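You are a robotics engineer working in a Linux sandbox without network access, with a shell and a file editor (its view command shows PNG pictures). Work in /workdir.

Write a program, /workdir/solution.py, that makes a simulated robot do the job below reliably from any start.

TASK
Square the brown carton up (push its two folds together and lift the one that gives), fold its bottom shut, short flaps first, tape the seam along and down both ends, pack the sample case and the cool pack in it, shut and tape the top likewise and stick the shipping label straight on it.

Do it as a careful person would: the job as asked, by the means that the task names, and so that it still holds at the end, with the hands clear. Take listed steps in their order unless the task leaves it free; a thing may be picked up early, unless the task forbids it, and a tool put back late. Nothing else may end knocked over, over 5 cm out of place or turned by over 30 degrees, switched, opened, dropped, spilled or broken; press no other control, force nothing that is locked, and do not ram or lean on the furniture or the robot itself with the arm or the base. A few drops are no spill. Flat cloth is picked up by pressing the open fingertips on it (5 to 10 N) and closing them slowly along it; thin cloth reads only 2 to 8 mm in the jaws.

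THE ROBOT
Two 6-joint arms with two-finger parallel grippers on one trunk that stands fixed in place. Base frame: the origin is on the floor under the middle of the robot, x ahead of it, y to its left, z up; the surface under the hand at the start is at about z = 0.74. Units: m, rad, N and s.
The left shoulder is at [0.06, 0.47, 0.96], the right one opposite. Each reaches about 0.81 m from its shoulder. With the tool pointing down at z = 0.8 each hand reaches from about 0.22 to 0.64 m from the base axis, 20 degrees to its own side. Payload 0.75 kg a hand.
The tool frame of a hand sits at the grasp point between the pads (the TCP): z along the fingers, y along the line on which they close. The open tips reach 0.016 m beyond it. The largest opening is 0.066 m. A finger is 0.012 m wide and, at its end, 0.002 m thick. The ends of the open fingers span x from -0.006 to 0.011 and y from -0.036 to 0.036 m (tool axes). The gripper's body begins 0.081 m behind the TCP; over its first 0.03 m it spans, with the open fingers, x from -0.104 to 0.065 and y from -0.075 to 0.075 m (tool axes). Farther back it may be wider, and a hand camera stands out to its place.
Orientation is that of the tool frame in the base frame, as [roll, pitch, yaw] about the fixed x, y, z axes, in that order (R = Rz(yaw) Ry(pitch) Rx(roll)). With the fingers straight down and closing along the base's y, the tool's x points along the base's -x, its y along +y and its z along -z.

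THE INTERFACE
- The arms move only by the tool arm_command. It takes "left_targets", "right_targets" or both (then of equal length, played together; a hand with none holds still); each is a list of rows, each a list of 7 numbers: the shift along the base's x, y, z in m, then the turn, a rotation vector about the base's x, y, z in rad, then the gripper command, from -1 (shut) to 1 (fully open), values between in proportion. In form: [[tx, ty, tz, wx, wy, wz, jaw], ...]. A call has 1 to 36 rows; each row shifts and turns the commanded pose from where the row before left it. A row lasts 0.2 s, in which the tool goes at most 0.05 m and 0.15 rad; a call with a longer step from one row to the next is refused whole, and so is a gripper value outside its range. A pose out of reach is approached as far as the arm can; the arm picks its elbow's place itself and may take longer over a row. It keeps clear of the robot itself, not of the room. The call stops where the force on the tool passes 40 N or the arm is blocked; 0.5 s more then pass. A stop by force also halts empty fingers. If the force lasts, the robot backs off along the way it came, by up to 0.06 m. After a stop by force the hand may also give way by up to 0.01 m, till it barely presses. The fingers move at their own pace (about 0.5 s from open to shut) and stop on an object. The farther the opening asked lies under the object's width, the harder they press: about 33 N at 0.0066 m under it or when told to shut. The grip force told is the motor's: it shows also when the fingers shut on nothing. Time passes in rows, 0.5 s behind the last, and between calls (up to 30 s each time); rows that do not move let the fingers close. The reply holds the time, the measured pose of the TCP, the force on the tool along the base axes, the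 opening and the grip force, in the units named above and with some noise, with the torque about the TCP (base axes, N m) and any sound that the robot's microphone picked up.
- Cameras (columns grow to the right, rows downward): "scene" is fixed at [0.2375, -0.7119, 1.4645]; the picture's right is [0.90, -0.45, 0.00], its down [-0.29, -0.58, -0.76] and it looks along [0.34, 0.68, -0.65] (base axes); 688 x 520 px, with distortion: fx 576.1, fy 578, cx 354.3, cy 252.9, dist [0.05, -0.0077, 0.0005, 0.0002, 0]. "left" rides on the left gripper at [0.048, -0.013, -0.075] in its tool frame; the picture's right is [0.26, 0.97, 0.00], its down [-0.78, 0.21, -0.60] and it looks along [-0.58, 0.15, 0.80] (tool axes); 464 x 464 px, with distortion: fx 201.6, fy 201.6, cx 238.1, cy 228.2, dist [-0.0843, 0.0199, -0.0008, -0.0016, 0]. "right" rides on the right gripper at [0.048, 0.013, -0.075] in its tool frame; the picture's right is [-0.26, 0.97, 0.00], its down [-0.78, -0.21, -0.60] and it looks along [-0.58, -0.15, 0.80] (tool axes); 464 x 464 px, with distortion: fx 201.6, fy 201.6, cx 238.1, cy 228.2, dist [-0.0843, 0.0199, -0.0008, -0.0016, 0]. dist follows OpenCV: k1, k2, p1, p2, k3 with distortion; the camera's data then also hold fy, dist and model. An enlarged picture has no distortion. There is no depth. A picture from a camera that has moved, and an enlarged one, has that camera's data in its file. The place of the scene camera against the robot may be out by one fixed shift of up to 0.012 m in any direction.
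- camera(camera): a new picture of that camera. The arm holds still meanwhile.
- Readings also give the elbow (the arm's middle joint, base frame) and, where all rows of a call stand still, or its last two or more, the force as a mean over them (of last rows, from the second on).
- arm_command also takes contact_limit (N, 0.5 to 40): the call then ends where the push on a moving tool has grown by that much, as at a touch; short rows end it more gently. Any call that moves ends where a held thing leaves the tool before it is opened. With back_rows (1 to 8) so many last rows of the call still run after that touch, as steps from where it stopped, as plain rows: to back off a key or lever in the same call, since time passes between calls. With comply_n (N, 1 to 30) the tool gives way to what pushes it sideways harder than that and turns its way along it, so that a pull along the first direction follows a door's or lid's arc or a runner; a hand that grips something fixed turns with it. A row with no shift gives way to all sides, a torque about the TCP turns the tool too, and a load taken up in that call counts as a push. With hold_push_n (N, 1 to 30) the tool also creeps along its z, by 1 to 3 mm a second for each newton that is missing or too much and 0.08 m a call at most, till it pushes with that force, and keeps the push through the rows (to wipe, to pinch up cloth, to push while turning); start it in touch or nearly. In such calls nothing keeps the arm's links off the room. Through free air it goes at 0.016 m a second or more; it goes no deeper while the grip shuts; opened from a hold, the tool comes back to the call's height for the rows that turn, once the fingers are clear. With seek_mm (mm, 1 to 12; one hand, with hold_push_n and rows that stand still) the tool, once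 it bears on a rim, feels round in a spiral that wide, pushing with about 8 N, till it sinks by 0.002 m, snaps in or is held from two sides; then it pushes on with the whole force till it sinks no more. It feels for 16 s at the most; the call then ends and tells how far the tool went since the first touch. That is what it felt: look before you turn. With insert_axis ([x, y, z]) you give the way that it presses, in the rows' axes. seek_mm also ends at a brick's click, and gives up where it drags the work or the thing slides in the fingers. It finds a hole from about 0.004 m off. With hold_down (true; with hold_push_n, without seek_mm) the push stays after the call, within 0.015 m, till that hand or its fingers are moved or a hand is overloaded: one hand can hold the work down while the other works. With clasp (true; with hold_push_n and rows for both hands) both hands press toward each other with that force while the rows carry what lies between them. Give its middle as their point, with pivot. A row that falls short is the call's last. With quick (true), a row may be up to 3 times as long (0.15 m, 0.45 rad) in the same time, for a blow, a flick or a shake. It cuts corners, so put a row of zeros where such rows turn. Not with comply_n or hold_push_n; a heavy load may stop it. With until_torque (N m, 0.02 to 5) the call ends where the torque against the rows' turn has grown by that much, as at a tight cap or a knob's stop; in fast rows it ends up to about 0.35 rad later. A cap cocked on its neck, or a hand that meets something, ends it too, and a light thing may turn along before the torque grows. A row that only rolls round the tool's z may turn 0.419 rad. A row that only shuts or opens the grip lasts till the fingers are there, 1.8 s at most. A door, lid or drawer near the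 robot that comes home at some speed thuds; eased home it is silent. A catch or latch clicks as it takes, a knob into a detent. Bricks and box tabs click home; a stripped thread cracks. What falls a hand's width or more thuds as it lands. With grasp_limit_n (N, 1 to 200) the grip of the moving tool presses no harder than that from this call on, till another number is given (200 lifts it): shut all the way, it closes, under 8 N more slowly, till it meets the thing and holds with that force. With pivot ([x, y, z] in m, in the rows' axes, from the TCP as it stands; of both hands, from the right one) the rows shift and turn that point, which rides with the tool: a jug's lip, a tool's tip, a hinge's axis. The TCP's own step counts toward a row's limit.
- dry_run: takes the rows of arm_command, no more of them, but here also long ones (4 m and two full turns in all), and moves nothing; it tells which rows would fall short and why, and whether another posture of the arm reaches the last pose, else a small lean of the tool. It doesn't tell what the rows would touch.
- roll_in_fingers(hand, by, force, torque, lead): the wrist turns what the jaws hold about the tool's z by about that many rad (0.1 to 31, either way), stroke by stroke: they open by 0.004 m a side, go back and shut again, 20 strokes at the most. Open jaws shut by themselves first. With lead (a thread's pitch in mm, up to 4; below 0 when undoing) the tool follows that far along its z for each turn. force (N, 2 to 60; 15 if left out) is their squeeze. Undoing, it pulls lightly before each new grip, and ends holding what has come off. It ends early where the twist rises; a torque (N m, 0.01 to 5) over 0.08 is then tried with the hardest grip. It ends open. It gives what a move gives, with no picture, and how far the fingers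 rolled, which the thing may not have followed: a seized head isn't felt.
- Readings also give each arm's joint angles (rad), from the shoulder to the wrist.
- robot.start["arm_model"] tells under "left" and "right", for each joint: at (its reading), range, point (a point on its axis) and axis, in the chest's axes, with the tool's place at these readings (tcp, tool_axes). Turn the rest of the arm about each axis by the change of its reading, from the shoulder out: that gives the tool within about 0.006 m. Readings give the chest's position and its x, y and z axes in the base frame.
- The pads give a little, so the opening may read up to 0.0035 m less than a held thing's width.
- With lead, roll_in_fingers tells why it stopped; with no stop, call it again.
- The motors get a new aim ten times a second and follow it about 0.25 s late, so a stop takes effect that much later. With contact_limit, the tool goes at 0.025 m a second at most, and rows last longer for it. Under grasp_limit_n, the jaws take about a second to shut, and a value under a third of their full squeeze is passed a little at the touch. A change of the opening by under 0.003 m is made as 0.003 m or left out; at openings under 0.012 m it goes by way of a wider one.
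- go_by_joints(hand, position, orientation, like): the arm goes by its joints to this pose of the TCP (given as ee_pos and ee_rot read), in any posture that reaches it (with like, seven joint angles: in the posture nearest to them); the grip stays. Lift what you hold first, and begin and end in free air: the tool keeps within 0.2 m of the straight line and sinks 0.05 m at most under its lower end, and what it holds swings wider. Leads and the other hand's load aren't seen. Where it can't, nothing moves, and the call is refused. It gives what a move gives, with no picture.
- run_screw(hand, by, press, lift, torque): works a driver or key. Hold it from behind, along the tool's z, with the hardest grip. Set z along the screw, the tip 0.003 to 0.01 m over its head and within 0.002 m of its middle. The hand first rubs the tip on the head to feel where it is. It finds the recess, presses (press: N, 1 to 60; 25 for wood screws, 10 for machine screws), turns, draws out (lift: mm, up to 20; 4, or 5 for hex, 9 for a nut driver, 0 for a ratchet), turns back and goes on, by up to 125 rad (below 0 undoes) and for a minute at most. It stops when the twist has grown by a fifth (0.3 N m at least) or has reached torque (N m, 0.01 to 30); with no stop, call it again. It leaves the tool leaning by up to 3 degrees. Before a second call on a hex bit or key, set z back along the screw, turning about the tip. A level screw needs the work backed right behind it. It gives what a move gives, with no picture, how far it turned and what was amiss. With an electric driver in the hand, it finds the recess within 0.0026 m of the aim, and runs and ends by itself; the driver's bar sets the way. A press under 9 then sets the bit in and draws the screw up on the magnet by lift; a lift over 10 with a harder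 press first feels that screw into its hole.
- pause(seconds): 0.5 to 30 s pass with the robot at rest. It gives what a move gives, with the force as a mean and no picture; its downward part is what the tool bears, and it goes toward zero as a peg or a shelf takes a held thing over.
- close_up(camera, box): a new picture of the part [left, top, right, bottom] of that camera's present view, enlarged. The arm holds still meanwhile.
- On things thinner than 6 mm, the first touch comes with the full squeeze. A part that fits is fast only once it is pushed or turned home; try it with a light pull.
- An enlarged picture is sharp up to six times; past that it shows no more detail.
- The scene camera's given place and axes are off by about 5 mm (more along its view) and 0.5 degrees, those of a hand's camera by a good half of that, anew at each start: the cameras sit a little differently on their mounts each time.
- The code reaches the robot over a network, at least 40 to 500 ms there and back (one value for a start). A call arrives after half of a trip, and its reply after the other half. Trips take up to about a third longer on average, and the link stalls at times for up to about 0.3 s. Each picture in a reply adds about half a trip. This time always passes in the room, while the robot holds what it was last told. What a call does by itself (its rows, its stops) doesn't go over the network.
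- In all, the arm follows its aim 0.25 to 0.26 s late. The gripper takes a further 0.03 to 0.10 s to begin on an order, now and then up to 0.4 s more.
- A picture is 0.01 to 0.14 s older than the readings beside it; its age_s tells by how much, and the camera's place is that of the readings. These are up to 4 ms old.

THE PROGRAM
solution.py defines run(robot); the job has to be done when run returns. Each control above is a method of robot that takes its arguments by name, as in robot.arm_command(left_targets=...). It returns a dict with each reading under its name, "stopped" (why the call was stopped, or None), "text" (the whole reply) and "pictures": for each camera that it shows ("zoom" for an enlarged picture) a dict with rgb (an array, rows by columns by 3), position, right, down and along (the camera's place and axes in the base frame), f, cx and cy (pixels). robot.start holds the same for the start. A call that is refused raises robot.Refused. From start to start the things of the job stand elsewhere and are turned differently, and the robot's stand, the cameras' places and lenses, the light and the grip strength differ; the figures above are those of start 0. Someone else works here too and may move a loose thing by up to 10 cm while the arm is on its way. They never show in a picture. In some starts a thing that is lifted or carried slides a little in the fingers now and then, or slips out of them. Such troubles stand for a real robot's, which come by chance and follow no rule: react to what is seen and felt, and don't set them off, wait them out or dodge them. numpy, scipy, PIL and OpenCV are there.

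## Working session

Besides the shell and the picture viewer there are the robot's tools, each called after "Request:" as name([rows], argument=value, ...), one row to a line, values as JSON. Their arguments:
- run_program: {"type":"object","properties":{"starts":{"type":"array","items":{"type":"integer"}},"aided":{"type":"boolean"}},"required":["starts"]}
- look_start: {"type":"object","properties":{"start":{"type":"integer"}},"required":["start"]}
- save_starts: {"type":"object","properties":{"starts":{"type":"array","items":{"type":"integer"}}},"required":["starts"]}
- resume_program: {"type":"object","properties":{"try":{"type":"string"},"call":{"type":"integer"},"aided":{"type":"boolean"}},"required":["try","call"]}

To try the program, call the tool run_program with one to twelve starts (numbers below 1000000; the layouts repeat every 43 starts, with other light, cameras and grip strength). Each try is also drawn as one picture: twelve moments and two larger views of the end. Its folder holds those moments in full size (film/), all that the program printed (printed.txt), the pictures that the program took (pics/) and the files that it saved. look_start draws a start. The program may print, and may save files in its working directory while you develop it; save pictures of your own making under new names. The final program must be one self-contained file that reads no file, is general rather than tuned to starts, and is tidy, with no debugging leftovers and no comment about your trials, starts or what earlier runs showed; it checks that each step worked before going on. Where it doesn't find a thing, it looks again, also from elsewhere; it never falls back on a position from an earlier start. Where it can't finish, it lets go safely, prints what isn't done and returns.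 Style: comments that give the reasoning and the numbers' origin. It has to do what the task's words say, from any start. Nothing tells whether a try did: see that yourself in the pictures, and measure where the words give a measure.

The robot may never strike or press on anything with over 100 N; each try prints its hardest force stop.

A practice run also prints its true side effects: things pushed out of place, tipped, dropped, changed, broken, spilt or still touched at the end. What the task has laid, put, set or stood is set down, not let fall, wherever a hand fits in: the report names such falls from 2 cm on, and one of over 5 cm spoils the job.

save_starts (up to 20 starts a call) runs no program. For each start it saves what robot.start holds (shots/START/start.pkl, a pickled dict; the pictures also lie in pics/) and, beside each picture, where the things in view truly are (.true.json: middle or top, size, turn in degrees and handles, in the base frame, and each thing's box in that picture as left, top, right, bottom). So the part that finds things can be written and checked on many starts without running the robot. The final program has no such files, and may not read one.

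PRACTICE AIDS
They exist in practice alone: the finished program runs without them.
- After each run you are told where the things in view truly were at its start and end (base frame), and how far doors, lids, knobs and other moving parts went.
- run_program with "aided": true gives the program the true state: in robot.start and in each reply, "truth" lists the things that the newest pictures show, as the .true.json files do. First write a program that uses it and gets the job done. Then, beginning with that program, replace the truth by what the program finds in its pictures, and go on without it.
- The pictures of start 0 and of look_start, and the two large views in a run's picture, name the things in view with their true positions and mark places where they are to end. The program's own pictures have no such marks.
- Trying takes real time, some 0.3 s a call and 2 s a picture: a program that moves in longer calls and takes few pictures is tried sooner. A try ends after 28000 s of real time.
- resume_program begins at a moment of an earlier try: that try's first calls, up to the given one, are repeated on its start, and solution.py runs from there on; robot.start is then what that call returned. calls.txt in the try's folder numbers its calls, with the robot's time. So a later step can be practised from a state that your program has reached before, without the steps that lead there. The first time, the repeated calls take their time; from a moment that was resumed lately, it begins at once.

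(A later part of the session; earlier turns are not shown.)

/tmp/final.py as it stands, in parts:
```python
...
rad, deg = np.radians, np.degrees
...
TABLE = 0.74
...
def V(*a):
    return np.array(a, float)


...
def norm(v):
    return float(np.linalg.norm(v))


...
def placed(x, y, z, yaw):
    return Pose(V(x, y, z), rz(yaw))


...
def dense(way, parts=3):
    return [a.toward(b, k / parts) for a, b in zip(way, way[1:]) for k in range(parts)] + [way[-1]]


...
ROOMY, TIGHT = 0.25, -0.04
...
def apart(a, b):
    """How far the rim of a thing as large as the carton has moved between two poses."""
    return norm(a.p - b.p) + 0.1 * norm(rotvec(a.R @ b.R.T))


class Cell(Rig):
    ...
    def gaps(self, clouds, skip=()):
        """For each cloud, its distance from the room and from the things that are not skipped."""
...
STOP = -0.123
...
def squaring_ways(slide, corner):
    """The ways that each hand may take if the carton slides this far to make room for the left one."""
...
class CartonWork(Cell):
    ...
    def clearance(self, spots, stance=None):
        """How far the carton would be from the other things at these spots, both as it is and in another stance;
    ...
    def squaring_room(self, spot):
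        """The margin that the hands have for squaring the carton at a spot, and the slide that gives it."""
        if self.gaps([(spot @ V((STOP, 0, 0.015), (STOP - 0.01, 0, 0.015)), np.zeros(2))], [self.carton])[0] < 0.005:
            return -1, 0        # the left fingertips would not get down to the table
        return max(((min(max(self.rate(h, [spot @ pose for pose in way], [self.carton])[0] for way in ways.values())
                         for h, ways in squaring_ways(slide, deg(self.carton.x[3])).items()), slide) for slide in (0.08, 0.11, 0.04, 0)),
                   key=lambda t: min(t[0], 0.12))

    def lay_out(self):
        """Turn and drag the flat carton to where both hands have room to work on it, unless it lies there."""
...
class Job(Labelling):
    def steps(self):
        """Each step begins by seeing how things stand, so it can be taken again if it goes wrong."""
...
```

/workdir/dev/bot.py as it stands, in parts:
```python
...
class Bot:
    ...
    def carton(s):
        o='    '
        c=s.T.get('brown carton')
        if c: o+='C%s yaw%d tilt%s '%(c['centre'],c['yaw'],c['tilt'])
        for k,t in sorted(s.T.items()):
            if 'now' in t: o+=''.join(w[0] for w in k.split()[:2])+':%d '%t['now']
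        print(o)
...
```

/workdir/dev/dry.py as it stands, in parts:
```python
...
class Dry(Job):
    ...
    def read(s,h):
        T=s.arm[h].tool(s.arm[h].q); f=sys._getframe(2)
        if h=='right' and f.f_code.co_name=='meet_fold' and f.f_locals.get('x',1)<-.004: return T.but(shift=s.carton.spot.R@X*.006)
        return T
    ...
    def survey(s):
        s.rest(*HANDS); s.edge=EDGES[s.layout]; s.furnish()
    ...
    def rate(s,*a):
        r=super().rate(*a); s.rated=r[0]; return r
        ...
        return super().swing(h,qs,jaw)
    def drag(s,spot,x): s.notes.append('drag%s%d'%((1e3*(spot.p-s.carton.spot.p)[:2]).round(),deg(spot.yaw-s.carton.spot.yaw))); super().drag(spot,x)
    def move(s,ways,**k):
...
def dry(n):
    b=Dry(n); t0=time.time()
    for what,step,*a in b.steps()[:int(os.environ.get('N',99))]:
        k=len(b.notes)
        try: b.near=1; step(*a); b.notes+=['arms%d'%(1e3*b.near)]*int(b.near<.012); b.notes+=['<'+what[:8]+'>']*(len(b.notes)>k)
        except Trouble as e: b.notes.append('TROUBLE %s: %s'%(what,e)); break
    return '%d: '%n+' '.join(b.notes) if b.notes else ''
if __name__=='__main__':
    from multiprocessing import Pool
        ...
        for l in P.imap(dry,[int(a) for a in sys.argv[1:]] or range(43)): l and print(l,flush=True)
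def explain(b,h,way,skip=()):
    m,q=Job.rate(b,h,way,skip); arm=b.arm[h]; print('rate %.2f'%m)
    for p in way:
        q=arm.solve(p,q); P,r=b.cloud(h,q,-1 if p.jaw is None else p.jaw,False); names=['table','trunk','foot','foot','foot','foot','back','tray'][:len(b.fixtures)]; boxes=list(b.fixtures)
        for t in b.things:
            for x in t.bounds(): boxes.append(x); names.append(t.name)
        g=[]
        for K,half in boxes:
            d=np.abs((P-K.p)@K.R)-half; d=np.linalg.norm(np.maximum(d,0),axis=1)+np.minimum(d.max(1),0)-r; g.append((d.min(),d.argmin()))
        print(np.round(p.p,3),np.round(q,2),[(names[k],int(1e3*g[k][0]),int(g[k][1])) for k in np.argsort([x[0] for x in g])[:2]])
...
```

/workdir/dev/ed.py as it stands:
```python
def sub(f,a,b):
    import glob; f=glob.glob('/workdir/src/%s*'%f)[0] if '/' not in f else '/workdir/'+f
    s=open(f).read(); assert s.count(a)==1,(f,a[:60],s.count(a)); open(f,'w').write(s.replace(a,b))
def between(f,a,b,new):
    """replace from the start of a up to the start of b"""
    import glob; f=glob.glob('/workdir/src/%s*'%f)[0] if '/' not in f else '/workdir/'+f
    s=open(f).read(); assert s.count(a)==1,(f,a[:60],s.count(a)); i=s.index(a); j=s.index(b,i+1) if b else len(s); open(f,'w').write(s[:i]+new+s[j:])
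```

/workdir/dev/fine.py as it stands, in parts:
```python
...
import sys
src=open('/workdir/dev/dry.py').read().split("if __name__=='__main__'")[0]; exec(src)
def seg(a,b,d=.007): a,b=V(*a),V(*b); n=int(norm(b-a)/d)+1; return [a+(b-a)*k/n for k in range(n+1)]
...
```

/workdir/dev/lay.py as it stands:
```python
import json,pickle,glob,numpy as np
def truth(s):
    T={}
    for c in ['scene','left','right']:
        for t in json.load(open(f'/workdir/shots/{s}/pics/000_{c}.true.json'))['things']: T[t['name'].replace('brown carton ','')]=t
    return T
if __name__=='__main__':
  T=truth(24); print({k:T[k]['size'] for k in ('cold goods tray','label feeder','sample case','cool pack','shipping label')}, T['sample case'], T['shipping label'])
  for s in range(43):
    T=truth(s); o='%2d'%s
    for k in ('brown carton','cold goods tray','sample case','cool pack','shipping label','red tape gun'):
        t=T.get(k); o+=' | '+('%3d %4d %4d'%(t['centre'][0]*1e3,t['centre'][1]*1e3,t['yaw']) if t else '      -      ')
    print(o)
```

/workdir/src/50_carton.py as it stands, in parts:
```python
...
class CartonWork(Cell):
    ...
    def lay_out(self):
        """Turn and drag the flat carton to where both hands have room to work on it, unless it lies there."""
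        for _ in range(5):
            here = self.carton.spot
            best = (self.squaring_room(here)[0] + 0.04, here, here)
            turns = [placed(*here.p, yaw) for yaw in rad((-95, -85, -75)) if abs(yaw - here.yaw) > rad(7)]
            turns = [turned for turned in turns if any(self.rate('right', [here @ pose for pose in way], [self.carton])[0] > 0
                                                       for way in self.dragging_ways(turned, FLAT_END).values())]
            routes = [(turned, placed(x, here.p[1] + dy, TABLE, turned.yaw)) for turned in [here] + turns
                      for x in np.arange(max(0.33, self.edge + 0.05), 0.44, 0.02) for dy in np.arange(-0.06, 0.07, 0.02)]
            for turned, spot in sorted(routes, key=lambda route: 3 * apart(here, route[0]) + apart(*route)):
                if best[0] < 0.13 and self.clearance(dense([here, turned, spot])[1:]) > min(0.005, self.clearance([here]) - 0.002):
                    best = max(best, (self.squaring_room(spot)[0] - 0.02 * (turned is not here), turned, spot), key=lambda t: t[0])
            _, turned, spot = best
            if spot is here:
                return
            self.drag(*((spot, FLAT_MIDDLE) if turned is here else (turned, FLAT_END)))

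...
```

View /workdir/pics/s.png

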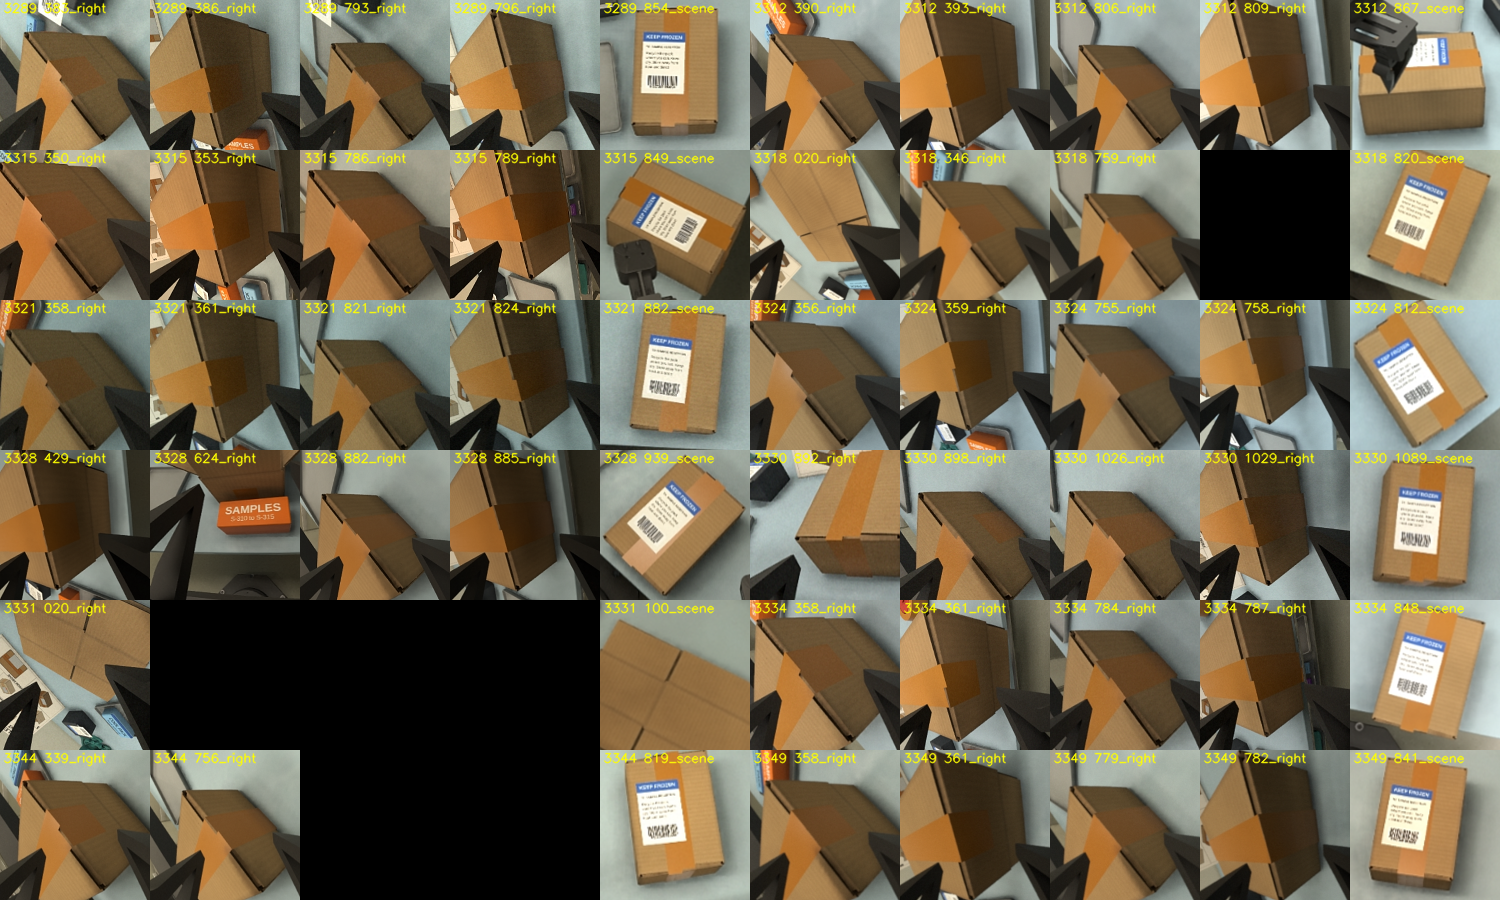

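```bash
cd /workdir && cat runs/129_start3331/printed.txt; cut -c1-160 runs/129_start3331/calls.txt | head -60; ls runs/129_start3331/pics | head -50; cat src/40_cell.py
```

```text
Could not square the carton up: there is no room to square the carton.
Could not square the carton up: there is no room to square the carton.
Could not square the carton up: there is no room to square the carton.
Could not square the carton up: there is no room to square the carton.
Could not square the carton up: there is no room to square the carton.
Not done: square the carton up; turn it bottom up; fold the bottom's short flaps; fold the bottom's long flaps; tape the bottom; lay the tape gun aside; see that the bottom's tape goes down both ends; tip the carton on its end; stand it upright; open its top wide; pack the cool pack; pack the sample case; fold the top shut; tape the top; put the tape gun back; see that the top's tape goes down both ends; stick the label on; take the hands away.
1 3.0 s arm_command
2 7.3 s arm_command
3 7.5 s camera
4 7.9 s camera
5 8.2 s camera
6 11.9 s arm_command
7 12.1 s camera
8 15.7 s arm_command
9 15.8 s camera
10 19.4 s arm_command
11 19.6 s camera
12 23.2 s arm_command
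13 26.3 s arm_command
14 26.4 s camera
15 29.3 s arm_command
16 29.4 s camera
17 33.6 s arm_command
18 33.8 s camera
19 36.1 s arm_command
20 45.0 s arm_command
21 45.1 s camera
22 45.4 s camera
23 45.6 s camera
24 46.9 s arm_command
25 47.8 s arm_command
26 48.6 s arm_command
27 48.8 s camera
28 49.0 s camera
29 49.2 s camera
30 50.3 s arm_command
31 51.3 s arm_command
32 52.2 s arm_command
33 53.5 s arm_command
34 54.3 s arm_command
35 55.2 s arm_command
36 56.0 s arm_command
37 56.9 s arm_command
38 58.3 s arm_command
39 59.7 s arm_command
40 61.4 s arm_command
41 63.2 s arm_command
42 64.9 s arm_command
43 65.9 s arm_command
44 68.2 s arm_command
45 68.3 s camera
46 68.6 s camera
47 68.8 s camera
48 72.0 s arm_command
49 76.3 s arm_command
50 76.5 s camera
51 76.8 s camera
52 77.0 s camera
53 80.8 s arm_command
54 80.9 s camera
55 84.8 s arm_command
56 87.1 s arm_command
57 87.2 s camera
58 89.5 s arm_command
59 92.5 s camera
60 92.8 s camera
000_left.json
000_left.png
000_right.json
000_right.png
000_scene.json
000_scene.png
004_scene.json
004_scene.png
005_left.json
005_left.png
006_right.json
006_right.png
008_left.json
008_left.png
011_left.json
011_left.png
013_left.json
013_left.png
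017_right.json
017_right.png
020_right.json
020_right.png
022_right.json
022_right.png
027_scene.json
027_scene.png
028_left.json
028_left.png
029_right.json
029_right.png
033_scene.json
033_scene.png
034_left.json
034_left.png
035_right.json
035_right.png
054_scene.json
054_scene.png
055_left.json
055_left.png
056_right.json
056_right.png
060_scene.json
060_scene.png
061_left.json
061_left.png
062_right.json
062_right.png
064_left.json
064_left.png
# ---------------------------------------------------------------- finding things and getting to them

CAMERAS = ('scene',) + HANDS
CAMERA = V(0.048, 0, -0.075)
# Outermost points of the gripper's body in tool axes: finger rail, the block opposite the camera, camera, wrist.
CORNERS = V(*[(x, s * y, z) for s in (-1, 1) for x, y, z in (
    (0.02, 0.075, -0.081), (-0.02, 0.075, -0.081), (0, 0.075, -0.111), (-0.104, 0.025, -0.081), (-0.06, 0.025, -0.081),
    (-0.104, 0.025, -0.13), (0.065, 0.025, -0.065), (0.065, 0.025, -0.11), (0.03, 0.035, -0.15), (-0.03, 0.035, -0.15))])
# With the middles of its edges, so that a thin thing or a corner cannot slip in between the points.
BODY = V(*[(a + b) / 2 for a, b in combinations_with_replacement(CORNERS, 2) if norm(a - b) < 0.052])
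FOREARM_RADIUS = 0.04
# Boxes (pose, half size) that are always there: the table, the trunk and the arms' feet on it. The robot's own parts
# include the 2 cm that it keeps off them, as dry_run shows.
TRUNK_FRONT = 0.202
ROOM = [(placed(0.72, 0, 0.24, 0), V(0.5, 1, 0.5)), (placed(0, 0, 0.41, 0), V(TRUNK_FRONT, 0.7, 0.415))] + [
    (placed(0.06, y, 0.83, 0), V(*half)) for y in (-0.47, 0.47) for half in ((0.135, 0.1, 0.025), (0.108, 0.085, 0.09))]
# Ways of looking at something, unlike each other: tilt, azimuth from the arm's own direction, roll (degrees).
GAZES = [(35, -45, 180), (20, 0, 90), (40, 45, 180), (30, 0, -90), (45, 0, 180), (40, -40, 120), (40, 40, -120),
         (10, 0, 180), (55, 0, 180), (50, -30, 0), (50, 30, 0)]
SWEEP = [V(x, y, TABLE) for y in (-0.1, 0.2, -0.45) for x in (0.55, 0.35)]
# Margins are in rad of a joint or in tenths of a metre. A roomy one is as good as any; the boxes and the joints'
# ends are set with a little to spare, so a tight one still does.
ROOMY, TIGHT = 0.25, -0.04


def gaze(target, distance, R):
    """The tool pose whose camera looks along R's z at the target, in the part of the picture beyond the fingers."""
    tool = R @ ry(rad(16))
    return Pose(target - distance * R[:, 2] - tool @ CAMERA, tool, OPEN)


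HOME = {h: gaze(V(0.38, y, TABLE), 0.4, lean(25, azimuth, -1)) for h, y, azimuth in (('left', 0.09, -50), ('right', -0.27, 50))}


def leaflet(foot):
    """The room that the leaflet may take up, leaning back from a line along the table."""
    return Pose(V(foot, -0.25, TABLE), ry(rad(26))) @ placed(0.1, 0, 0.15, 0), V(0.1, 0.35, 0.15)


def other(h):
    return HANDS[1 - HANDS.index(h)]


def apart(a, b):
    """How far the rim of a thing as large as the carton has moved between two poses."""
    return norm(a.p - b.p) + 0.1 * norm(rotvec(a.R @ b.R.T))


class Cell(Rig):
    """The robot with its cameras, and what it knows of the things on the table."""

    def __init__(self, robot):
        super().__init__(robot)
        self.optics = Optics(self.arm, {h: self.raw(h).inv() @ given_pose(robot.start['pictures'][h]) for h in HANDS})
        self.carton, self.gun, self.label = Carton('carton'), Gun('tape gun'), FedLabel('shipping label')
        self.pack = Item('cool pack', 'blue', (0.14, 0.052, 0.034), 0.006)
        self.case = Item('sample case', 'orange', (0.13, 0.052, 0.054), 0.0025)
        self.things = [self.carton, self.pack, self.case, self.gun, self.label]
        self.fixtures, self.edge, self.gazes = ROOM, 0.2, 0

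    # ---- keeping clear

    def cloud(self, h, q, jaw, tips=True):
        """Points on the arm and on what it holds, with the room that each needs around it."""
        arm = self.arm[h]
        half, (_, joints, _) = (jaw + 1) * 0.0165, arm.chain(q)
        points = [BODY, [(x, s * (half + y), z) for s in (-1, 1) for x, y, z in (
            (-0.015, 0.028, -0.06), (0.035, 0.028, -0.06), (-0.012, 0.018, -0.03), (0.02, 0.018, -0.03), (0.004, 0, TIP))[:4 + tips]]]
        if arm.held and tips:
            thing, grasp = arm.held
            points += [grasp.inv() @ block(V(*middle), V(*size)) for middle, size in thing.boxes]
        points = arm.tool(q) @ np.vstack(points)
        forearm = joints[3] + np.linspace(0, 0.8, 5)[:, None] * (joints[2] - joints[3])
        return np.vstack([points, forearm]), np.r_[np.zeros(len(points)), np.full(5, FOREARM_RADIUS)]

    def gaps(self, clouds, skip=()):
        """For each cloud, its distance from the room and from the things that are not skipped."""
        skip = list(skip) + [arm.held[0] for arm in self.arm.values() if arm.held]
        # The leaflet stands behind the line of the label feeder, and behind the gun should that have rolled so far.
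        boxes = self.fixtures + [leaflet(max(0.61, self.label.x[0], self.gun.x[0] + 0.08))]
        boxes += [box for thing in self.things if thing.seen and thing not in skip for box in thing.bounds()]
        points, radii = map(np.array, zip(*clouds))
        beyond = np.array([np.abs((points - pose.p) @ pose.R) - half for pose, half in boxes])
        return (np.linalg.norm(np.maximum(beyond, 0), axis=-1) + np.minimum(beyond.max(-1), 0) - radii).min(axis=(0, 2))

    def gap_to_partner(self, h, clouds):
        """For each cloud, its distance from the other arm, less the 2 cm that the robot keeps between them."""
        partner = self.arm[other(h)]
        points, radii = self.cloud(partner.name, partner.q, partner.goal.jaw)
        return V(*[(cdist(p, points) - r[:, None] - radii).min() - 0.02 for p, r in clouds])

    def rate(self, h, way, skip=(), bend=None):
        """The least margin along a way, and the joint angles to begin it in. Only the fingertips, what they hold
        and the skipped things may touch anything. bend, 1 or -1, is the way the wrist has to be bent; it is not
        flipped while the hand holds something."""
        arm, way = self.arm[h], dense(way)
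        first, bend = arm.solve(way[0]), np.sign(arm.q[4]) if arm.held else bend
        qs, margin = max((arm.follow(way, q) for q in (first, flipped(first)) if bend in (None, np.sign(q[4]))),
                         key=lambda t: min(t[1], ROOMY) - 0.02 * (t[0][0, 4] * arm.q[4] < 0))
        jaws = [arm.goal.jaw if pose.jaw is None else pose.jaw for pose in way]
        gap = self.gaps([self.cloud(h, q, jaw, tips=False) for q, jaw in zip(qs, jaws)], skip).min()
        return min(margin, 10 * gap, ROOMY), qs[0]

    def room_at(self, h, thing, ways, bend=None):
        """The margin on the best of some ways, given in the axes of a thing."""
        return max(self.rate(h, [thing.pose @ pose for pose in way], [thing], bend)[0] for way in ways)

    def travel(self, h, pose, q=None):
        """Go to a pose in free air by the first of some routes that keeps clear of everything."""
        arm = self.arm[h]
        q = self.rate(h, [pose])[1] if q is None else q
        jaw = arm.goal.jaw if pose.jaw is None else pose.jaw
        home, best = arm.solve(HOME[h]), (-np.inf, None)

        def rising(q, steps):
            return [q] + [np.clip(arm.solve(arm.tool(q).but(shift=0.05 * k * Z), q), Q_LOW + 0.1, Q_HIGH - 0.1) for k in range(1, steps + 1)]

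        # At home with the wrist flipped, the forearm and the hand are rolled nearly to their ends.
        rolled = V(*home[:3], np.copysign(2.8, arm.q[3] + q[3]), -home[4], np.copysign(2.8, arm.q[5] + q[5]))
        # By way of home a long thing would swing round and pivot in the fingers.
        vias = [[]] + [[via] for via in (home, rolled) if not arm.held or arm.held[0] is not self.gun and via[4] * q[4] > 0]
        for via, (up, down) in product(vias, sorted(product((0, 1, 2, 4), (0, 1, 3)), key=sum)):
            stops = rising(arm.q, up) + via + rising(q, down)[::-1]
            qs = [arm.q] + [a + (b - a) * k / n for a, b in zip(stops, stops[1:])
                            for n in [int(np.abs(b - a).max() / 0.08) + 1] for k in range(1, n + 1)]
            clouds = [self.cloud(h, w, jaw) for w in qs]
            gaps = np.minimum(self.gaps(clouds), self.gap_to_partner(h, clouds))
            # Close to its ends a route need be no clearer than they are.
            along = np.r_[0, np.cumsum([np.abs(b[0] - a[0]).max() for a, b in zip(clouds, clouds[1:])])]
            # Where the wrist flips, the robot picks its own way.
            needed = np.where(np.abs(np.array(qs)[:, 4]) < 0.25, 0.05, 0.025)
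            needed = np.minimum(needed, np.minimum(gaps[0] + 0.1 * along, gaps[-1] + 0.1 * (along[-1] - along))) - 0.004
            best = max(best, ((gaps - needed).min(), qs), key=lambda t: t[0])
            if best[0] >= 0:
                break
        if best[0] < -0.025:
            raise Trouble('there is no free way for the %s hand' % h)
        self.swing(h, best[1][1:], jaw)
        self.trim(h)

    def rest(self, *hands):
        for h in hands:
            if apart(self.goal(h), HOME[h]) > 0.03 and not self.arm[h].held:
                self.travel(h, HOME[h])

    def let_go(self):
        """Stop pushing and draw back; the right hand first, as the left one may be holding the carton for it."""
        for h in HANDS[::-1]:
            arm = self.arm[h]
            if arm.held and self.width(h) < arm.held[0].thickness - 0.006:
                self.release(h, 0.066)
            if apart(self.goal(h), HOME[h]) > 0.03:
                here = self.read(h).but(jaw=SHUT if arm.held else jaw_for(min(0.066, self.width(h) + 0.02)))
                with suppress(Trouble):
                    self.move({h: [here, here.but(shift=0.13 * Z if arm.held else -0.05 * here.R[:, 2])]}, step=0.012)
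                self.trim(h)
        self.rest(*HANDS[::-1])

    # ---- holding

    def hold(self, h, thing, grasp, weight=2.0, middle=ZERO, point=ZERO):
        """From now on the hand's moves allow for the thing's weight and bulk, and it pushes with that point of it."""
        arm = self.arm[h]
        arm.held, arm.load, arm.point = (thing, grasp), (weight, grasp.inv() @ middle), grasp.inv() @ point

    def release(self, h, width):
        arm = self.arm[h]
        arm.held, arm.load, arm.point = None, (0.0, ZERO), TIP * Z
        self.grip(h, jaw_for(width))

    def check_grip(self, h, thing):
        if abs(self.width(h) - thing.thickness) > 0.006:
            self.release(h, 0.066)
            raise Trouble('the %s is not in the %s hand' % (thing.name, h))

    def measure_held(self, h, spread):
        """See how the thing in a hand has slid and turned. spread: how far it may have, in the tool's axes."""
        arm, view = self.arm[h], self.view(h)
        thing, grasp = arm.held
        self.check_grip(h, thing)
        view.blank(fingers(view.carrier, self.width(h)))
        # The gun's roll is left out: it is too like the card behind it.
        for pitch in (0, 2, -2, 4, -4):
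            fit = Fit(lambda d: thing.shape_at(view.carrier @ nudged(d) @ grasp.inv())[:2], V(0, 0, 0, 0, pitch * spread[4], 0),
                      spread, [view], (40, 30, 20, 12, 8, 5, 3, 3), in_hand=True)
            if fit.share >= 0.5:
                arm.held, arm.point = (thing, grasp @ nudged(fit.x).inv()), nudged(fit.x) @ arm.point
                return True
        return False

    # ---- looking

    def view(self, name):
        return View(self.optics, name, self.call('camera', camera=name)['pictures'][name])

    def view_from_elsewhere(self, h, target, distance=0.3):
        """A picture of the target from the next place that the hand can get to, or None."""
        bearing = deg(np.arctan2(*(target - self.arm[h].shoulder)[1::-1]))
        for _ in GAZES:
            tilt, azimuth, roll = GAZES[self.gazes % len(GAZES)]
            pose = gaze(target, distance, lean(tilt, bearing + azimuth) @ rz(rad(roll)))
            margin, q = self.rate(h, [pose])
            self.gazes += 1
            cloud = self.cloud(h, q, OPEN)
            if margin > 0.15 and cloud[0][:, 2].min() > TABLE + 0.11 and self.gaps([cloud]) > 0.03 and self.gap_to_partner(h, [cloud]) > 0.06:
                self.travel(h, pose, q)
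                return self.view(h)
        return None

    def measure(self, thing, views, reaches=(20, 12, 8, 5, 3, 3), least=0):
        """Fit a thing to the pictures, where it is expected or else wherever it shows. Tells the share of its
        outline that was met, or 0 if it was not found."""
        def guesses():
            yield from [thing.x] * thing.seen
            for x in thing.guesses():
                yield from search(thing.shape, x, views, x[2] + thing.turns)

        for guess in guesses():
            fit = Fit(thing.shape, guess, thing.loose, views, reaches)
            # Each of its colours has to show: the gun's handle alone would fit either way round.
            if fit.met >= 30 and fit.each_met >= 8 and fit.spread[2] < rad(2.5):
                if fit.share >= max(least, thing.share_needed(guess)):
                    thing.x, thing.seen = fit.x, True
                    self.optics.learn(fit)
                    return fit.share
                least = max(least, fit.share)
        return 0

    def look(self, thing, cameras=CAMERAS):
        """Hands that are close to the carton see only scraps of it; then a clear picture of the scene decides."""
        views = {name: self.view(name) for name in cameras}
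        return self.measure(thing, list(views.values())) or thing is self.carton and self.measure(thing, [views['scene']], least=0.9)

    def find(self, thing, cameras=CAMERAS):
        """Look from where the cameras are, then from around the thing's last place, then all over the table.
        Tells if the first look was enough."""
        if self.look(thing, cameras):
            return True
        if any(self.goal(h).push.any() for h in HANDS):      # that hand must not wander off to look
            raise Trouble('the %s does not look as it should' % thing.name)
        for target in [thing.pose.p] * 2 * thing.seen + SWEEP:
            views = []
            for h in HANDS:
                if not self.arm[h].held:
                    views.append(self.view_from_elsewhere(h, target))
                    self.rest(h)
            views = [view for view in views if view] + [self.view('scene')]
            if self.measure(thing, views) or any(self.measure(thing, [view], least=0.85) for view in views[:-1]):
                return False
        raise Trouble('the %s is not to be found' % thing.name)

    def confirm(self, thing, cameras=CAMERAS):
        """A last look just before touching a thing, as someone may have moved it while the hand was on its way."""
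        before = thing.pose
        if self.look(thing, cameras) and apart(before, thing.pose) > 0.015:
            raise Trouble('the %s has been moved' % thing.name)

    def survey(self):
        """Find everything. The flat carton, seen by each hand in several postures, shows the cameras' faults."""
        for _ in range(3):
            self.rest(*HANDS)
            views = [self.view(name) for name in CAMERAS]
            rough = (30, 30, 20, 12, 8, 5, 3, 3)
            if not any(self.measure(self.carton, [view], rough) for view in views):
                self.find(self.carton)
            for h in HANDS:
                own = list(filter(None, [self.view_from_elsewhere(h, self.carton.pose.p) for _ in range(3)]))
                self.rest(h)
                views += own
                # The fingers in the picture show where the camera sits on the hand.
                eye = self.optics.eye[h]
                eye.mount = eye.told
                shifts = [Fit(lambda x: fingers(view.carrier.but(shift=view.carrier.R @ x), self.width(h)), ZERO, [0.003] * 3,
                              [view], (12, 8, 5, 3, 3), in_hand=True).x for view in views if view.eye is eye]
                eye.mount = eye.told.but(shift=-np.median(shifts, 0))
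            self.optics.forget()
            if self.measure(self.carton, views, rough):
                break
        else:
            raise Trouble('the pictures of the carton do not agree')
        for thing in self.things[1:]:
            if not self.measure(thing, views):
                self.find(thing)
        self.edge = table_edge(views)
        self.furnish()

    def furnish(self):
        """The tray lies under the two items."""
        tray = placed(*(self.pack.x[:2] + self.case.x[:2]) / 2, TABLE, self.case.x[2]), V(0.09, 0.11, 0.016)
        self.fixtures = ROOM + [tray]

    def on_table(self, spot, inside=0.095):
        """A spot, moved away from the robot if that is needed to have it so far inside the table's edge."""
        return spot.but(shift=max(0, self.edge + inside - spot.p[0]) * X)

    def approach(self, thing, origin, cameras=CAMERAS, bend=None, **options):
        """Each hand has options, {choice: way}, the ways given in the axes origin(). It goes to the beginning of
        the best one and looks again, until the thing is found where it was expected. Tells the choices."""
        self.rest(*[h for h in HANDS if h not in options and not self.goal(h).push.any()])
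        for _ in range(4):
            before, chosen = origin(), {}
            for h, ways in options.items():
                rated = {choice: self.rate(h, [before @ pose for pose in way], [thing], bend) for choice, way in ways.items()}
                # Among those with room enough, the earlier and the nearer ones are preferred.
                costs = [0.004 * k + 0.003 * np.abs(q - self.arm[h].q).max() - min(margin, 0.18) for k, (margin, q) in enumerate(rated.values())]
                chosen[h] = list(rated)[int(np.argmin(costs))]
                margin, q = rated[chosen[h]]
                if margin < TIGHT:
                    raise Trouble('the %s hand has no room to get at the %s' % (h, thing.name))
                if other(h) in options and other(h) not in chosen and self.gap_to_partner(h, [self.cloud(h, q, OPEN)]) < 0.02:
                    self.rest(other(h))
                self.travel(h, before @ ways[chosen[h]][0], q)
            if self.find(thing, cameras) and apart(before, origin()) < 0.02:
                return chosen
        raise Trouble('the %s does not stay where it is seen' % thing.name)

    def fetch(self, h, thing, options):
        """Approach a thing that is to be carried off. Each choice has a way at the thing, in its axes, and a way
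        where it is to go; the wrist has to be bent alike for both."""
        room = {(bend, choice): min(self.rate(h, [thing.pose @ pose for pose in here], [thing], bend)[0],
                                    self.rate(h, there, [thing, self.carton], bend)[0], 0.12)
                for bend in np.sign(self.arm[h].q[4]) * V(1, -1) for choice, (here, there) in options.items()}
        bend, best = max(room, key=room.get)
        if room[bend, best] < TIGHT:
            raise Trouble('the %s hand has no room to bring the %s' % (h, thing.name))
        return self.approach(thing, lambda: thing.pose, (h, 'scene'), bend, **{h: {
            choice: here for choice, (here, _) in options.items() if room[bend, choice] > room[bend, best] - 0.02}})[h]
```

```bash
cd /workdir && cat > /tmp/r20.py <<'E'
src=open('/workdir/dev/dry.py').read()
exec(src[:src.index("if __name__")]); exec(src[src.index("def explain"):])
b=Dry(20); b.survey(); print(b.edge, b.carton.x, b.case.x, b.pack.x, b.label.x)
for dx,dy in ((0,0),(0,.005),(0,-.005),(.005,0),(-.005,0)):
    b.carton.x[:3]=.334+dx,-.098+dy,rad(-89)
    here=b.carton.spot
    g=b.gaps([(here @ V((STOP, 0, 0.015), (STOP - 0.01, 0, 0.015)), np.zeros(2))], [b.carton])[0]
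    print(dx,dy,'gap',round(g,4),'room',b.squaring_room(here),'clear',b.clearance([here]))
b.carton.x[:3]=.334,-.098,rad(-89); here=b.carton.spot
for slide in (.08,.11,.04,0):
    for h,ways in squaring_ways(slide,deg(b.carton.x[3])).items():
        print(slide,h,[round(b.rate(h,[here@p for p in w],[b.carton])[0],3) for w in ways.values()])
for yaw in (-89,-95,-75):
  for x in np.arange(.33,.44,.02):
    print(yaw,round(x,2),' '.join('%5.2f/%3d'%(b.squaring_room(s)[0],1e3*b.clearance(dense([here,placed(*here.p,rad(yaw)),s])[1:])) for dy in np.arange(-.08,.07,.02) for s in [placed(x,here.p[1]+dy,TABLE,rad(yaw))]))
E
time OMP_NUM_THREADS=1 python3 /tmp/r20.py
```

```text
0.19000000000000003 [ 0.35 -0.1  -1.05  0.03  0.    0.    0.    0.    0.    0.    0.    0.  ] [0.31 0.14 1.61 0.74] [0.41 0.15 1.61 0.74] [ 0.59  0.14 -0.03]
0 0 gap 0.015 room (np.float64(-0.05276301309514855), 0.11) clear 0.006684114283547649
0 0.005 gap 0.015 room (np.float64(-0.08641899598948763), 0.11) clear 0.006684114283547676
0 -0.005 gap 0.015 room (np.float64(-0.002793471744193393), 0.11) clear 0.006684114283547704
0.005 0 gap 0.015 room (np.float64(-0.051018038260021714), 0.11) clear 0.011684114283547625
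-0.005 0 gap 0.015 room (np.float64(-0.05450798793027095), 0.11) clear 0.0016841142835476164
0.08 left [np.float64(-0.141), np.float64(-0.086), np.float64(-0.144)]
0.08 right [np.float64(0.151)]
0.11 left [np.float64(-0.055), np.float64(-0.053), np.float64(-0.094)]
0.11 right [np.float64(0.151)]
0.04 left [np.float64(-0.231), np.float64(-0.204), np.float64(-0.195)]
0.04 right [np.float64(0.151)]
0 left [np.float64(-0.238), np.float64(-0.211), np.float64(-0.221)]
0 right [np.float64(0.151)]
-89 0.33 -0.00/-14 -0.07/-14  0.06/-14  0.03/  1 -0.05/  2 -1.00/  2 -1.00/  2 -1.00/  0
-89 0.35  0.02/-14 -0.08/-14  0.04/-14  0.02/  0 -0.02/  6 -1.00/  6 -1.00/  6 -1.00/  0
-89 0.37 -0.08/-14 -0.13/-14 -0.15/-14 -0.18/  0 -0.20/  6 -1.00/  6 -1.00/  6 -1.00/  0
-89 0.39 -0.06/-14 -0.20/-14 -0.20/-14 -0.20/ -1 -0.20/  6 -1.00/  6 -1.00/  6 -1.00/  0
-89 0.41 -0.07/-14 -0.20/-14 -0.20/-14 -0.20/  0 -0.20/  6 -1.00/  6 -1.00/  6 -1.00/  0
-89 0.43 -0.04/-14 -0.20/-14 -0.20/-14 -0.20/ -2 -0.20/  6 -1.00/  6 -1.00/  6 -1.00/  0
-95 0.33 -0.07/-16 -0.03/-16  0.08/-16  0.05/-16 -0.03/-16 -1.00/-16 -1.00/-16 -1.00/-16
-95 0.35 -0.05/-14 -0.06/-14  0.11/-14  0.09/-12  0.05/-12 -1.00/-12 -1.00/-12 -1.00/-12
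-95 0.37 -0.03/-14 -0.08/-14  0.12/-14  0.13/-12  0.06/-12 -1.00/-12 -1.00/-12 -1.00/-12
-95 0.39 -0.00/-14 -0.08/-14 -0.04/-14 -0.07/-12 -0.09/-12 -1.00/-12 -1.00/-12 -1.00/-12
-95 0.41 -0.07/-14 -0.20/-14 -0.20/-14 -0.20/-12 -0.20/-12 -1.00/-12 -1.00/-12 -1.00/-12
-95 0.43 -0.08/-14 -0.20/-14 -0.20/-14 -0.20/-12 -0.20/-12 -1.00/-12 -1.00/-12 -1.00/-12
-75 0.33 -0.17/-18 -0.20/-18 -0.20/-18 -0.20/-18 -0.16/-18 -1.00/-18 -1.00/-18 -1.00/-18
-75 0.35 -0.15/-14 -0.20/-14 -0.20/-14 -0.20/-14 -0.18/-14 -1.00/-14 -1.00/-14 -1.00/-14
-75 0.37 -0.12/-14 -0.20/-14 -0.20/-14 -0.20/-14 -0.20/-14 -1.00/-14 -1.00/-14 -1.00/-14
-75 0.39 -0.10/-14 -0.20/-14 -0.20/-14 -0.20/-14 -0.20/-14 -0.05/-14 -1.00/-14 -1.00/-14
-75 0.41 -0.12/-14 -0.20/-14 -0.20/-14 -0.20/-14 -0.20/-14 -0.06/-14 -1.00/-14 -1.00/-14
-75 0.43 -0.20/-14 -0.12/-14 -0.10/-14 -0.08/-14 -0.05/-14 -0.03/-14 -1.00/-14 -1.00/-14
real	0m11.324s
user	0m11.141s
sys	0m0.088s
```

View /workdir/runs/129_start3331/film.png

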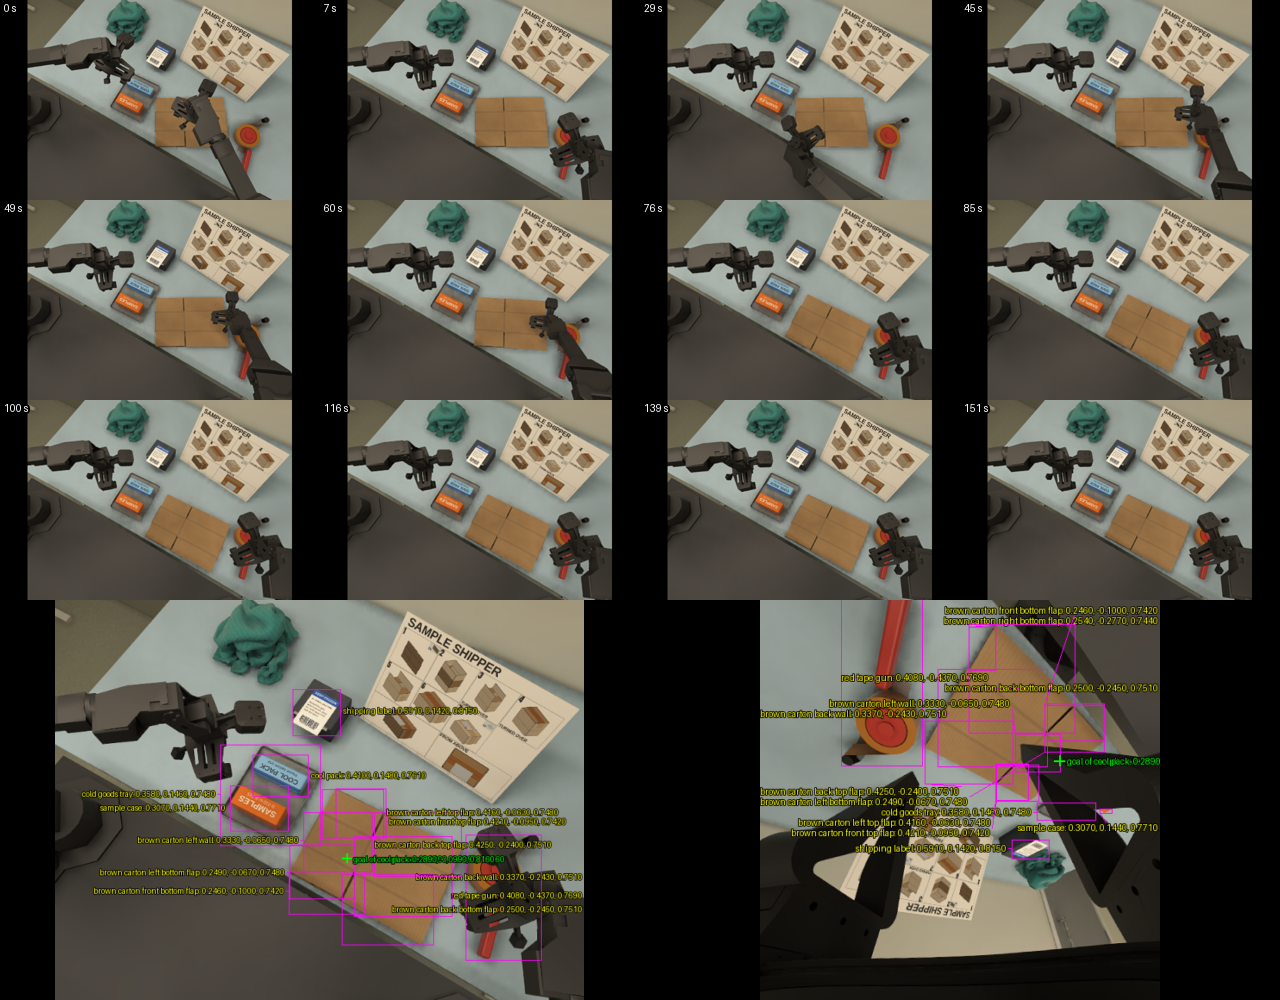

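```bash
cd /workdir && cat > /tmp/e.py <<'E'
exec(open('/workdir/dev/ed.py').read())
sub('50','''            here = self.carton.spot
            best = (self.squaring_room(here)[0] + 0.04, here, here)
''','''            here = self.carton.spot
            room = self.squaring_room(here)[0]
            best = (room + (0.04 if room > TIGHT / 2 else 0.01), here, here)       # a drag has to gain so much
''')
sub('50','''            routes = [(turned, placed(x, here.p[1] + dy, TABLE, turned.yaw)) for turned in [here] + turns
                      for x in np.arange(max(0.33, self.edge + 0.05), 0.44, 0.02) for dy in np.arange(-0.06, 0.07, 0.02)]
            for turned, spot in sorted(routes, key=lambda route: 3 * apart(here, route[0]) + apart(*route)):
                if best[0] < 0.13 and self.clearance(dense([here, turned, spot])[1:]) > min(0.005, self.clearance([here]) - 0.002):
                    best = max(best, (self.squaring_room(spot)[0] - 0.02 * (turned is not here), turned, spot), key=lambda t: t[0])
''','''            # While the room stays tight, the spots are taken closer together, and at last right up to the other things.
            for pitch, gap in ((0.02, 0.005), (0.01, 0.005), (0.01, -0.003)):
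                gap = min(gap, self.clearance([here]) - 0.002)
                routes = [(turned, placed(x, here.p[1] + dy, TABLE, turned.yaw)) for turned in [here] + turns
                          for x in np.arange(max(0.33, self.edge + 0.05), 0.44, 0.02) for dy in np.arange(-0.06, 0.065, pitch)]
                for turned, spot in sorted(routes, key=lambda route: 3 * apart(here, route[0]) + apart(*route)):
                    if best[0] < 0.13 and self.clearance(dense([here, turned, spot])[1:]) > gap:
                        best = max(best, (self.squaring_room(spot)[0] - 0.02 * (turned is not here), turned, spot), key=lambda t: t[0])
                if best[0] > 0:
                    break
''')
E
python3 /tmp/e.py && cat > /tmp/mc.py <<'E'
src=open('/workdir/dev/dry.py').read()
exec(src[:src.index("if __name__")])
class Noisy(Dry):
    def drag(s,spot,x):
        here=s.carton.spot; g=s.g
        d=(spot.p-here.p)[:2]; t=spot.yaw-here.yaw
        s.notes.append('drag%s%d'%((1e3*d).round(),deg(t)))
        if abs(t)>.01: s.carton.x[:3]+=np.r_[g.normal(0,.006,2)+(-.008*abs(t)/.6,0),t*g.uniform(.75,1.)]
        else: s.carton.x[:3]+=np.r_[d-d/max(1e-6,norm(d))*g.uniform(0,.005)+g.normal(0,.002,2),g.normal(0,.025)]
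def one(a):
    n,seed=a; os.environ['SEED']=str(seed); b=Noisy(n); b.g=np.random.default_rng(seed*1000+n); b.survey(); t0=time.time()
    if seed==0: b.carton.x[:3]=.334,-.098,rad(-89)
    b.lay_out(); r=b.squaring_room(b.carton.spot)
    return '%d/%d: %s -> room %.3f slide %.2f clear %d  (%ds)'%(n,seed,' '.join(b.notes),r[0],r[1],1e3*b.clearance([b.carton.spot]),time.time()-t0)
if __name__=='__main__':
    from multiprocessing import Pool
    with Pool(2) as P:
        for l in P.imap_unordered(one,[(20,0)]+[(n,s) for s in (1,2,3,4) for n in (20,34,14,21,22,23)]): print(l,flush=True)
E
head -20 dev/lib.py | cut -c1-200; OMP_NUM_THREADS=1 timeout 170 python3 /tmp/mc.py
```

```text
import pickle,sys,glob,json,time
from PIL import Image
for f in sorted(glob.glob('/workdir/src/[1-8]*.py')): exec(open(f).read())
np.set_printoptions(precision=2, suppress=True, linewidth=200)
sys.path.insert(0,'/workdir/dev')
from lay import truth
def states(run):
    S=pickle.load(open(f'/workdir/runs/{run}/states.pkl','rb')); return {k:pickle.loads(v) for k,v in S.items()}
def P_(v): return Pose(*v[1:])
def raw(rep,h): return Pose(rep[h+'_ee_pos'], Rotation.from_euler('xyz', rep[h+'_ee_rot']).as_matrix())
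def load(f):
    c=json.load(open(f[:-4]+'.json')); c={k:(np.array(v) if isinstance(v,list) else v) for k,v in c.items()}
    c['rgb']=np.array(Image.open(f).convert('RGB')); return c
def shot(s): return pickle.load(open(f'/workdir/shots/{s}/start.pkl','rb'))
ST=shot(0)
TOLD={h:raw(ST,h).inv()@given_pose(ST['pictures'][h]) for h in HANDS}
def optics_of(st):
    arms={h:Arm(h) for h in HANDS}
    for h,a in arms.items(): a.q=np.delete(st[h+'_joint angles'],2); a.goal=raw(st,h).but(jaw=1)
    O=Optics(arms,{h:raw(st,h).inv()@given_pose(st['pictures'][h]) for h in HANDS})
20/0: drag[ -4. -10.]0 -> room -0.001 slide 0.11 clear 4  (6s)
20/1: drag[0. 0.]-35 drag[0. 0.]-8 -> room 0.041 slide 0.11 clear 3  (18s)
34/1: drag[0. 0.]-12 drag[-23. -40.]0 -> room 0.085 slide 0.08 clear 13  (12s)
21/1: drag[ 58. -20.]0 -> room -0.016 slide 0.08 clear 15  (10s)
22/1:  -> room 0.040 slide 0.08 clear 8  (1s)
14/1: drag[0. 0.]-42 drag[0. 0.]18 drag[24. 20.]0 -> room 0.005 slide 0.08 clear 15  (17s)
23/1: drag[-40. -40.]0 -> room 0.060 slide 0.08 clear 13  (5s)
20/2: drag[0. 0.]-34 drag[15.  0.]0 -> room 0.059 slide 0.11 clear 12  (8s)
34/2: drag[0. 0.]-13 drag[-36. -40.]0 -> room 0.062 slide 0.08 clear 10  (13s)
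14/2:  -> room 0.021 slide 0.08 clear -6  (6s)
22/2:  -> room 0.013 slide 0.08 clear 7  (1s)
23/2: drag[-125.  -60.]0 -> room 0.120 slide 0.08 clear 1  (2s)
21/2: drag[ 40. -20.]0 -> room 0.016 slide 0.08 clear 15  (12s)
34/3: drag[-86. -40.]0 drag[19.  0.]0 -> room 0.040 slide 0.08 clear 9  (11s)
20/3: drag[0. 0.]-34 drag[ 16. -10.]0 drag[0. 0.]-8 drag[25.  0.]0 -> room 0.044 slide 0.08 clear 6  (24s)
21/3: drag[ 60. -20.]0 -> room 0.040 slide 0.08 clear 15  (13s)
22/3:  -> room 0.061 slide 0.08 clear 4  (1s)
14/3: drag[0. 0.]-41 drag[0. 0.]13 drag[49. 20.]0 -> room 0.040 slide 0.11 clear 15  (23s)
23/3: drag[-39. -40.]0 drag[0. 0.]14 drag[0. 0.]-9 drag[ -5. -20.]0 -> room 0.161 slide 0.08 clear 8  (9s)
20/4: drag[0. 0.]-35 drag[19.  0.]0 -> room -0.005 slide 0.08 clear 15  (7s)
34/4: drag[-63. -40.]0 -> room 0.040 slide 0.08 clear 10  (5s)
14/4:  -> room 0.032 slide 0.04 clear -13  (10s)
22/4:  -> room 0.087 slide 0.11 clear 6  (1s)
21/4: drag[ 68. -20.]0 -> room 0.040 slide 0.08 clear 15  (11s)
23/4: drag[-123.  -40.]0 -> room 0.057 slide 0.08 clear 15  (4s)
```

```bash
cd /workdir && cat src/*.py > /tmp/final.py && python3 dev/unused.py; cp /tmp/final.py solution.py; cp solution.py dev/final_v6.py; python3 -c "import ast;ast.parse(open('solution.py').read())"; diff dev/final_v5.py solution.py; python3 - <<'E'
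import glob,re,collections
c=collections.defaultdict(list)
for d in glob.glob('/workdir/runs/12[4-9]_start*'):
    r,s=re.findall(r'(\d+)_start(\d+)',d)[0]
    if int(s)>2500: c[int(s)%43].append(int(r))
print({k:sorted(c[k]) for k in range(43)})
print(max(int(d.split('start')[1]) for d in glob.glob('/workdir/runs/*_start*')))
E
cat > /tmp/mc2.py <<'E'
exec(open('/tmp/mc.py').read().split("def one")[0])
def one(a):
    n,seed=a; os.environ['SEED']=str(seed); os.environ['M']='0'; b=Noisy(n); b.g=np.random.default_rng(seed*1000+n)
    for what,step,*a in b.steps():
        k=len(b.notes)
        try: step(*a); b.notes+=['<'+what[:8]+'>']*(len(b.notes)>k)
        except Trouble as e: b.notes.append('TROUBLE %s: %s'%(what,e)); break
    return '%d/%d: '%(n,seed)+' '.join(b.notes)
for s in (5,6,7):
    for n in range(43): print(one((n,s)),flush=True)
E
(OMP_NUM_THREADS=1 nohup nice -n 19 python3 /tmp/mc2.py > /tmp/mc2.txt 2>&1 &)
```

```text
unused run 2505
local unused share_needed x 788
145 2517
1394c1394,1395
<             best = (self.squaring_room(here)[0] + 0.04, here, here)
---
>             room = self.squaring_room(here)[0]
>             best = (room + (0.04 if room > TIGHT / 2 else 0.01), here, here)       # a drag has to gain so much
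1398,1402c1399,1408
<             routes = [(turned, placed(x, here.p[1] + dy, TABLE, turned.yaw)) for turned in [here] + turns
<                       for x in np.arange(max(0.33, self.edge + 0.05), 0.44, 0.02) for dy in np.arange(-0.06, 0.07, 0.02)]
<             for turned, spot in sorted(routes, key=lambda route: 3 * apart(here, route[0]) + apart(*route)):
<                 if best[0] < 0.13 and self.clearance(dense([here, turned, spot])[1:]) > min(0.005, self.clearance([here]) - 0.002):
<                     best = max(best, (self.squaring_room(spot)[0] - 0.02 * (turned is not here), turned, spot), key=lambda t: t[0])
---
>             # While the room stays tight, the spots are taken closer together, and at last right up to the other things.
>             for pitch, gap in ((0.02, 0.005), (0.01, 0.005), (0.01, -0.003)):
>                 gap = min(gap, self.clearance([here]) - 0.002)
>                 routes = [(turned, placed(x, here.p[1] + dy, TABLE, turned.yaw)) for turned in [here] + turns
>                           for x in np.arange(max(0.33, self.edge + 0.05), 0.44, 0.02) for dy in np.arange(-0.06, 0.065, pitch)]
>                 for turned, spot in sorted(routes, key=lambda route: 3 * apart(here, route[0]) + apart(*route)):
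>                     if best[0] < 0.13 and self.clearance(dense([here, turned, spot])[1:]) > gap:
>                         best = max(best, (self.squaring_room(spot)[0] - 0.02 * (turned is not here), turned, spot), key=lambda t: t[0])
>                 if best[0] > 0:
>                     break
{0: [128], 1: [129], 2: [], 3: [], 4: [129], 5: [128], 6: [], 7: [129], 8: [], 9: [128], 10: [129], 11: [128], 12: [], 13: [129], 14: [128], 15: [128], 16: [], 17: [129], 18: [], 19: [129], 20: [129], 21: [124, 125, 126, 127, 128, 129], 22: [128], 23: [129], 24: [128], 25: [], 26: [], 27: [], 28: [], 29: [128], 30: [], 31: [], 32: [], 33: [129], 34: [128], 35: [], 36: [], 37: [], 38: [129], 39: [128], 40: [], 41: [], 42: []}
3349
```

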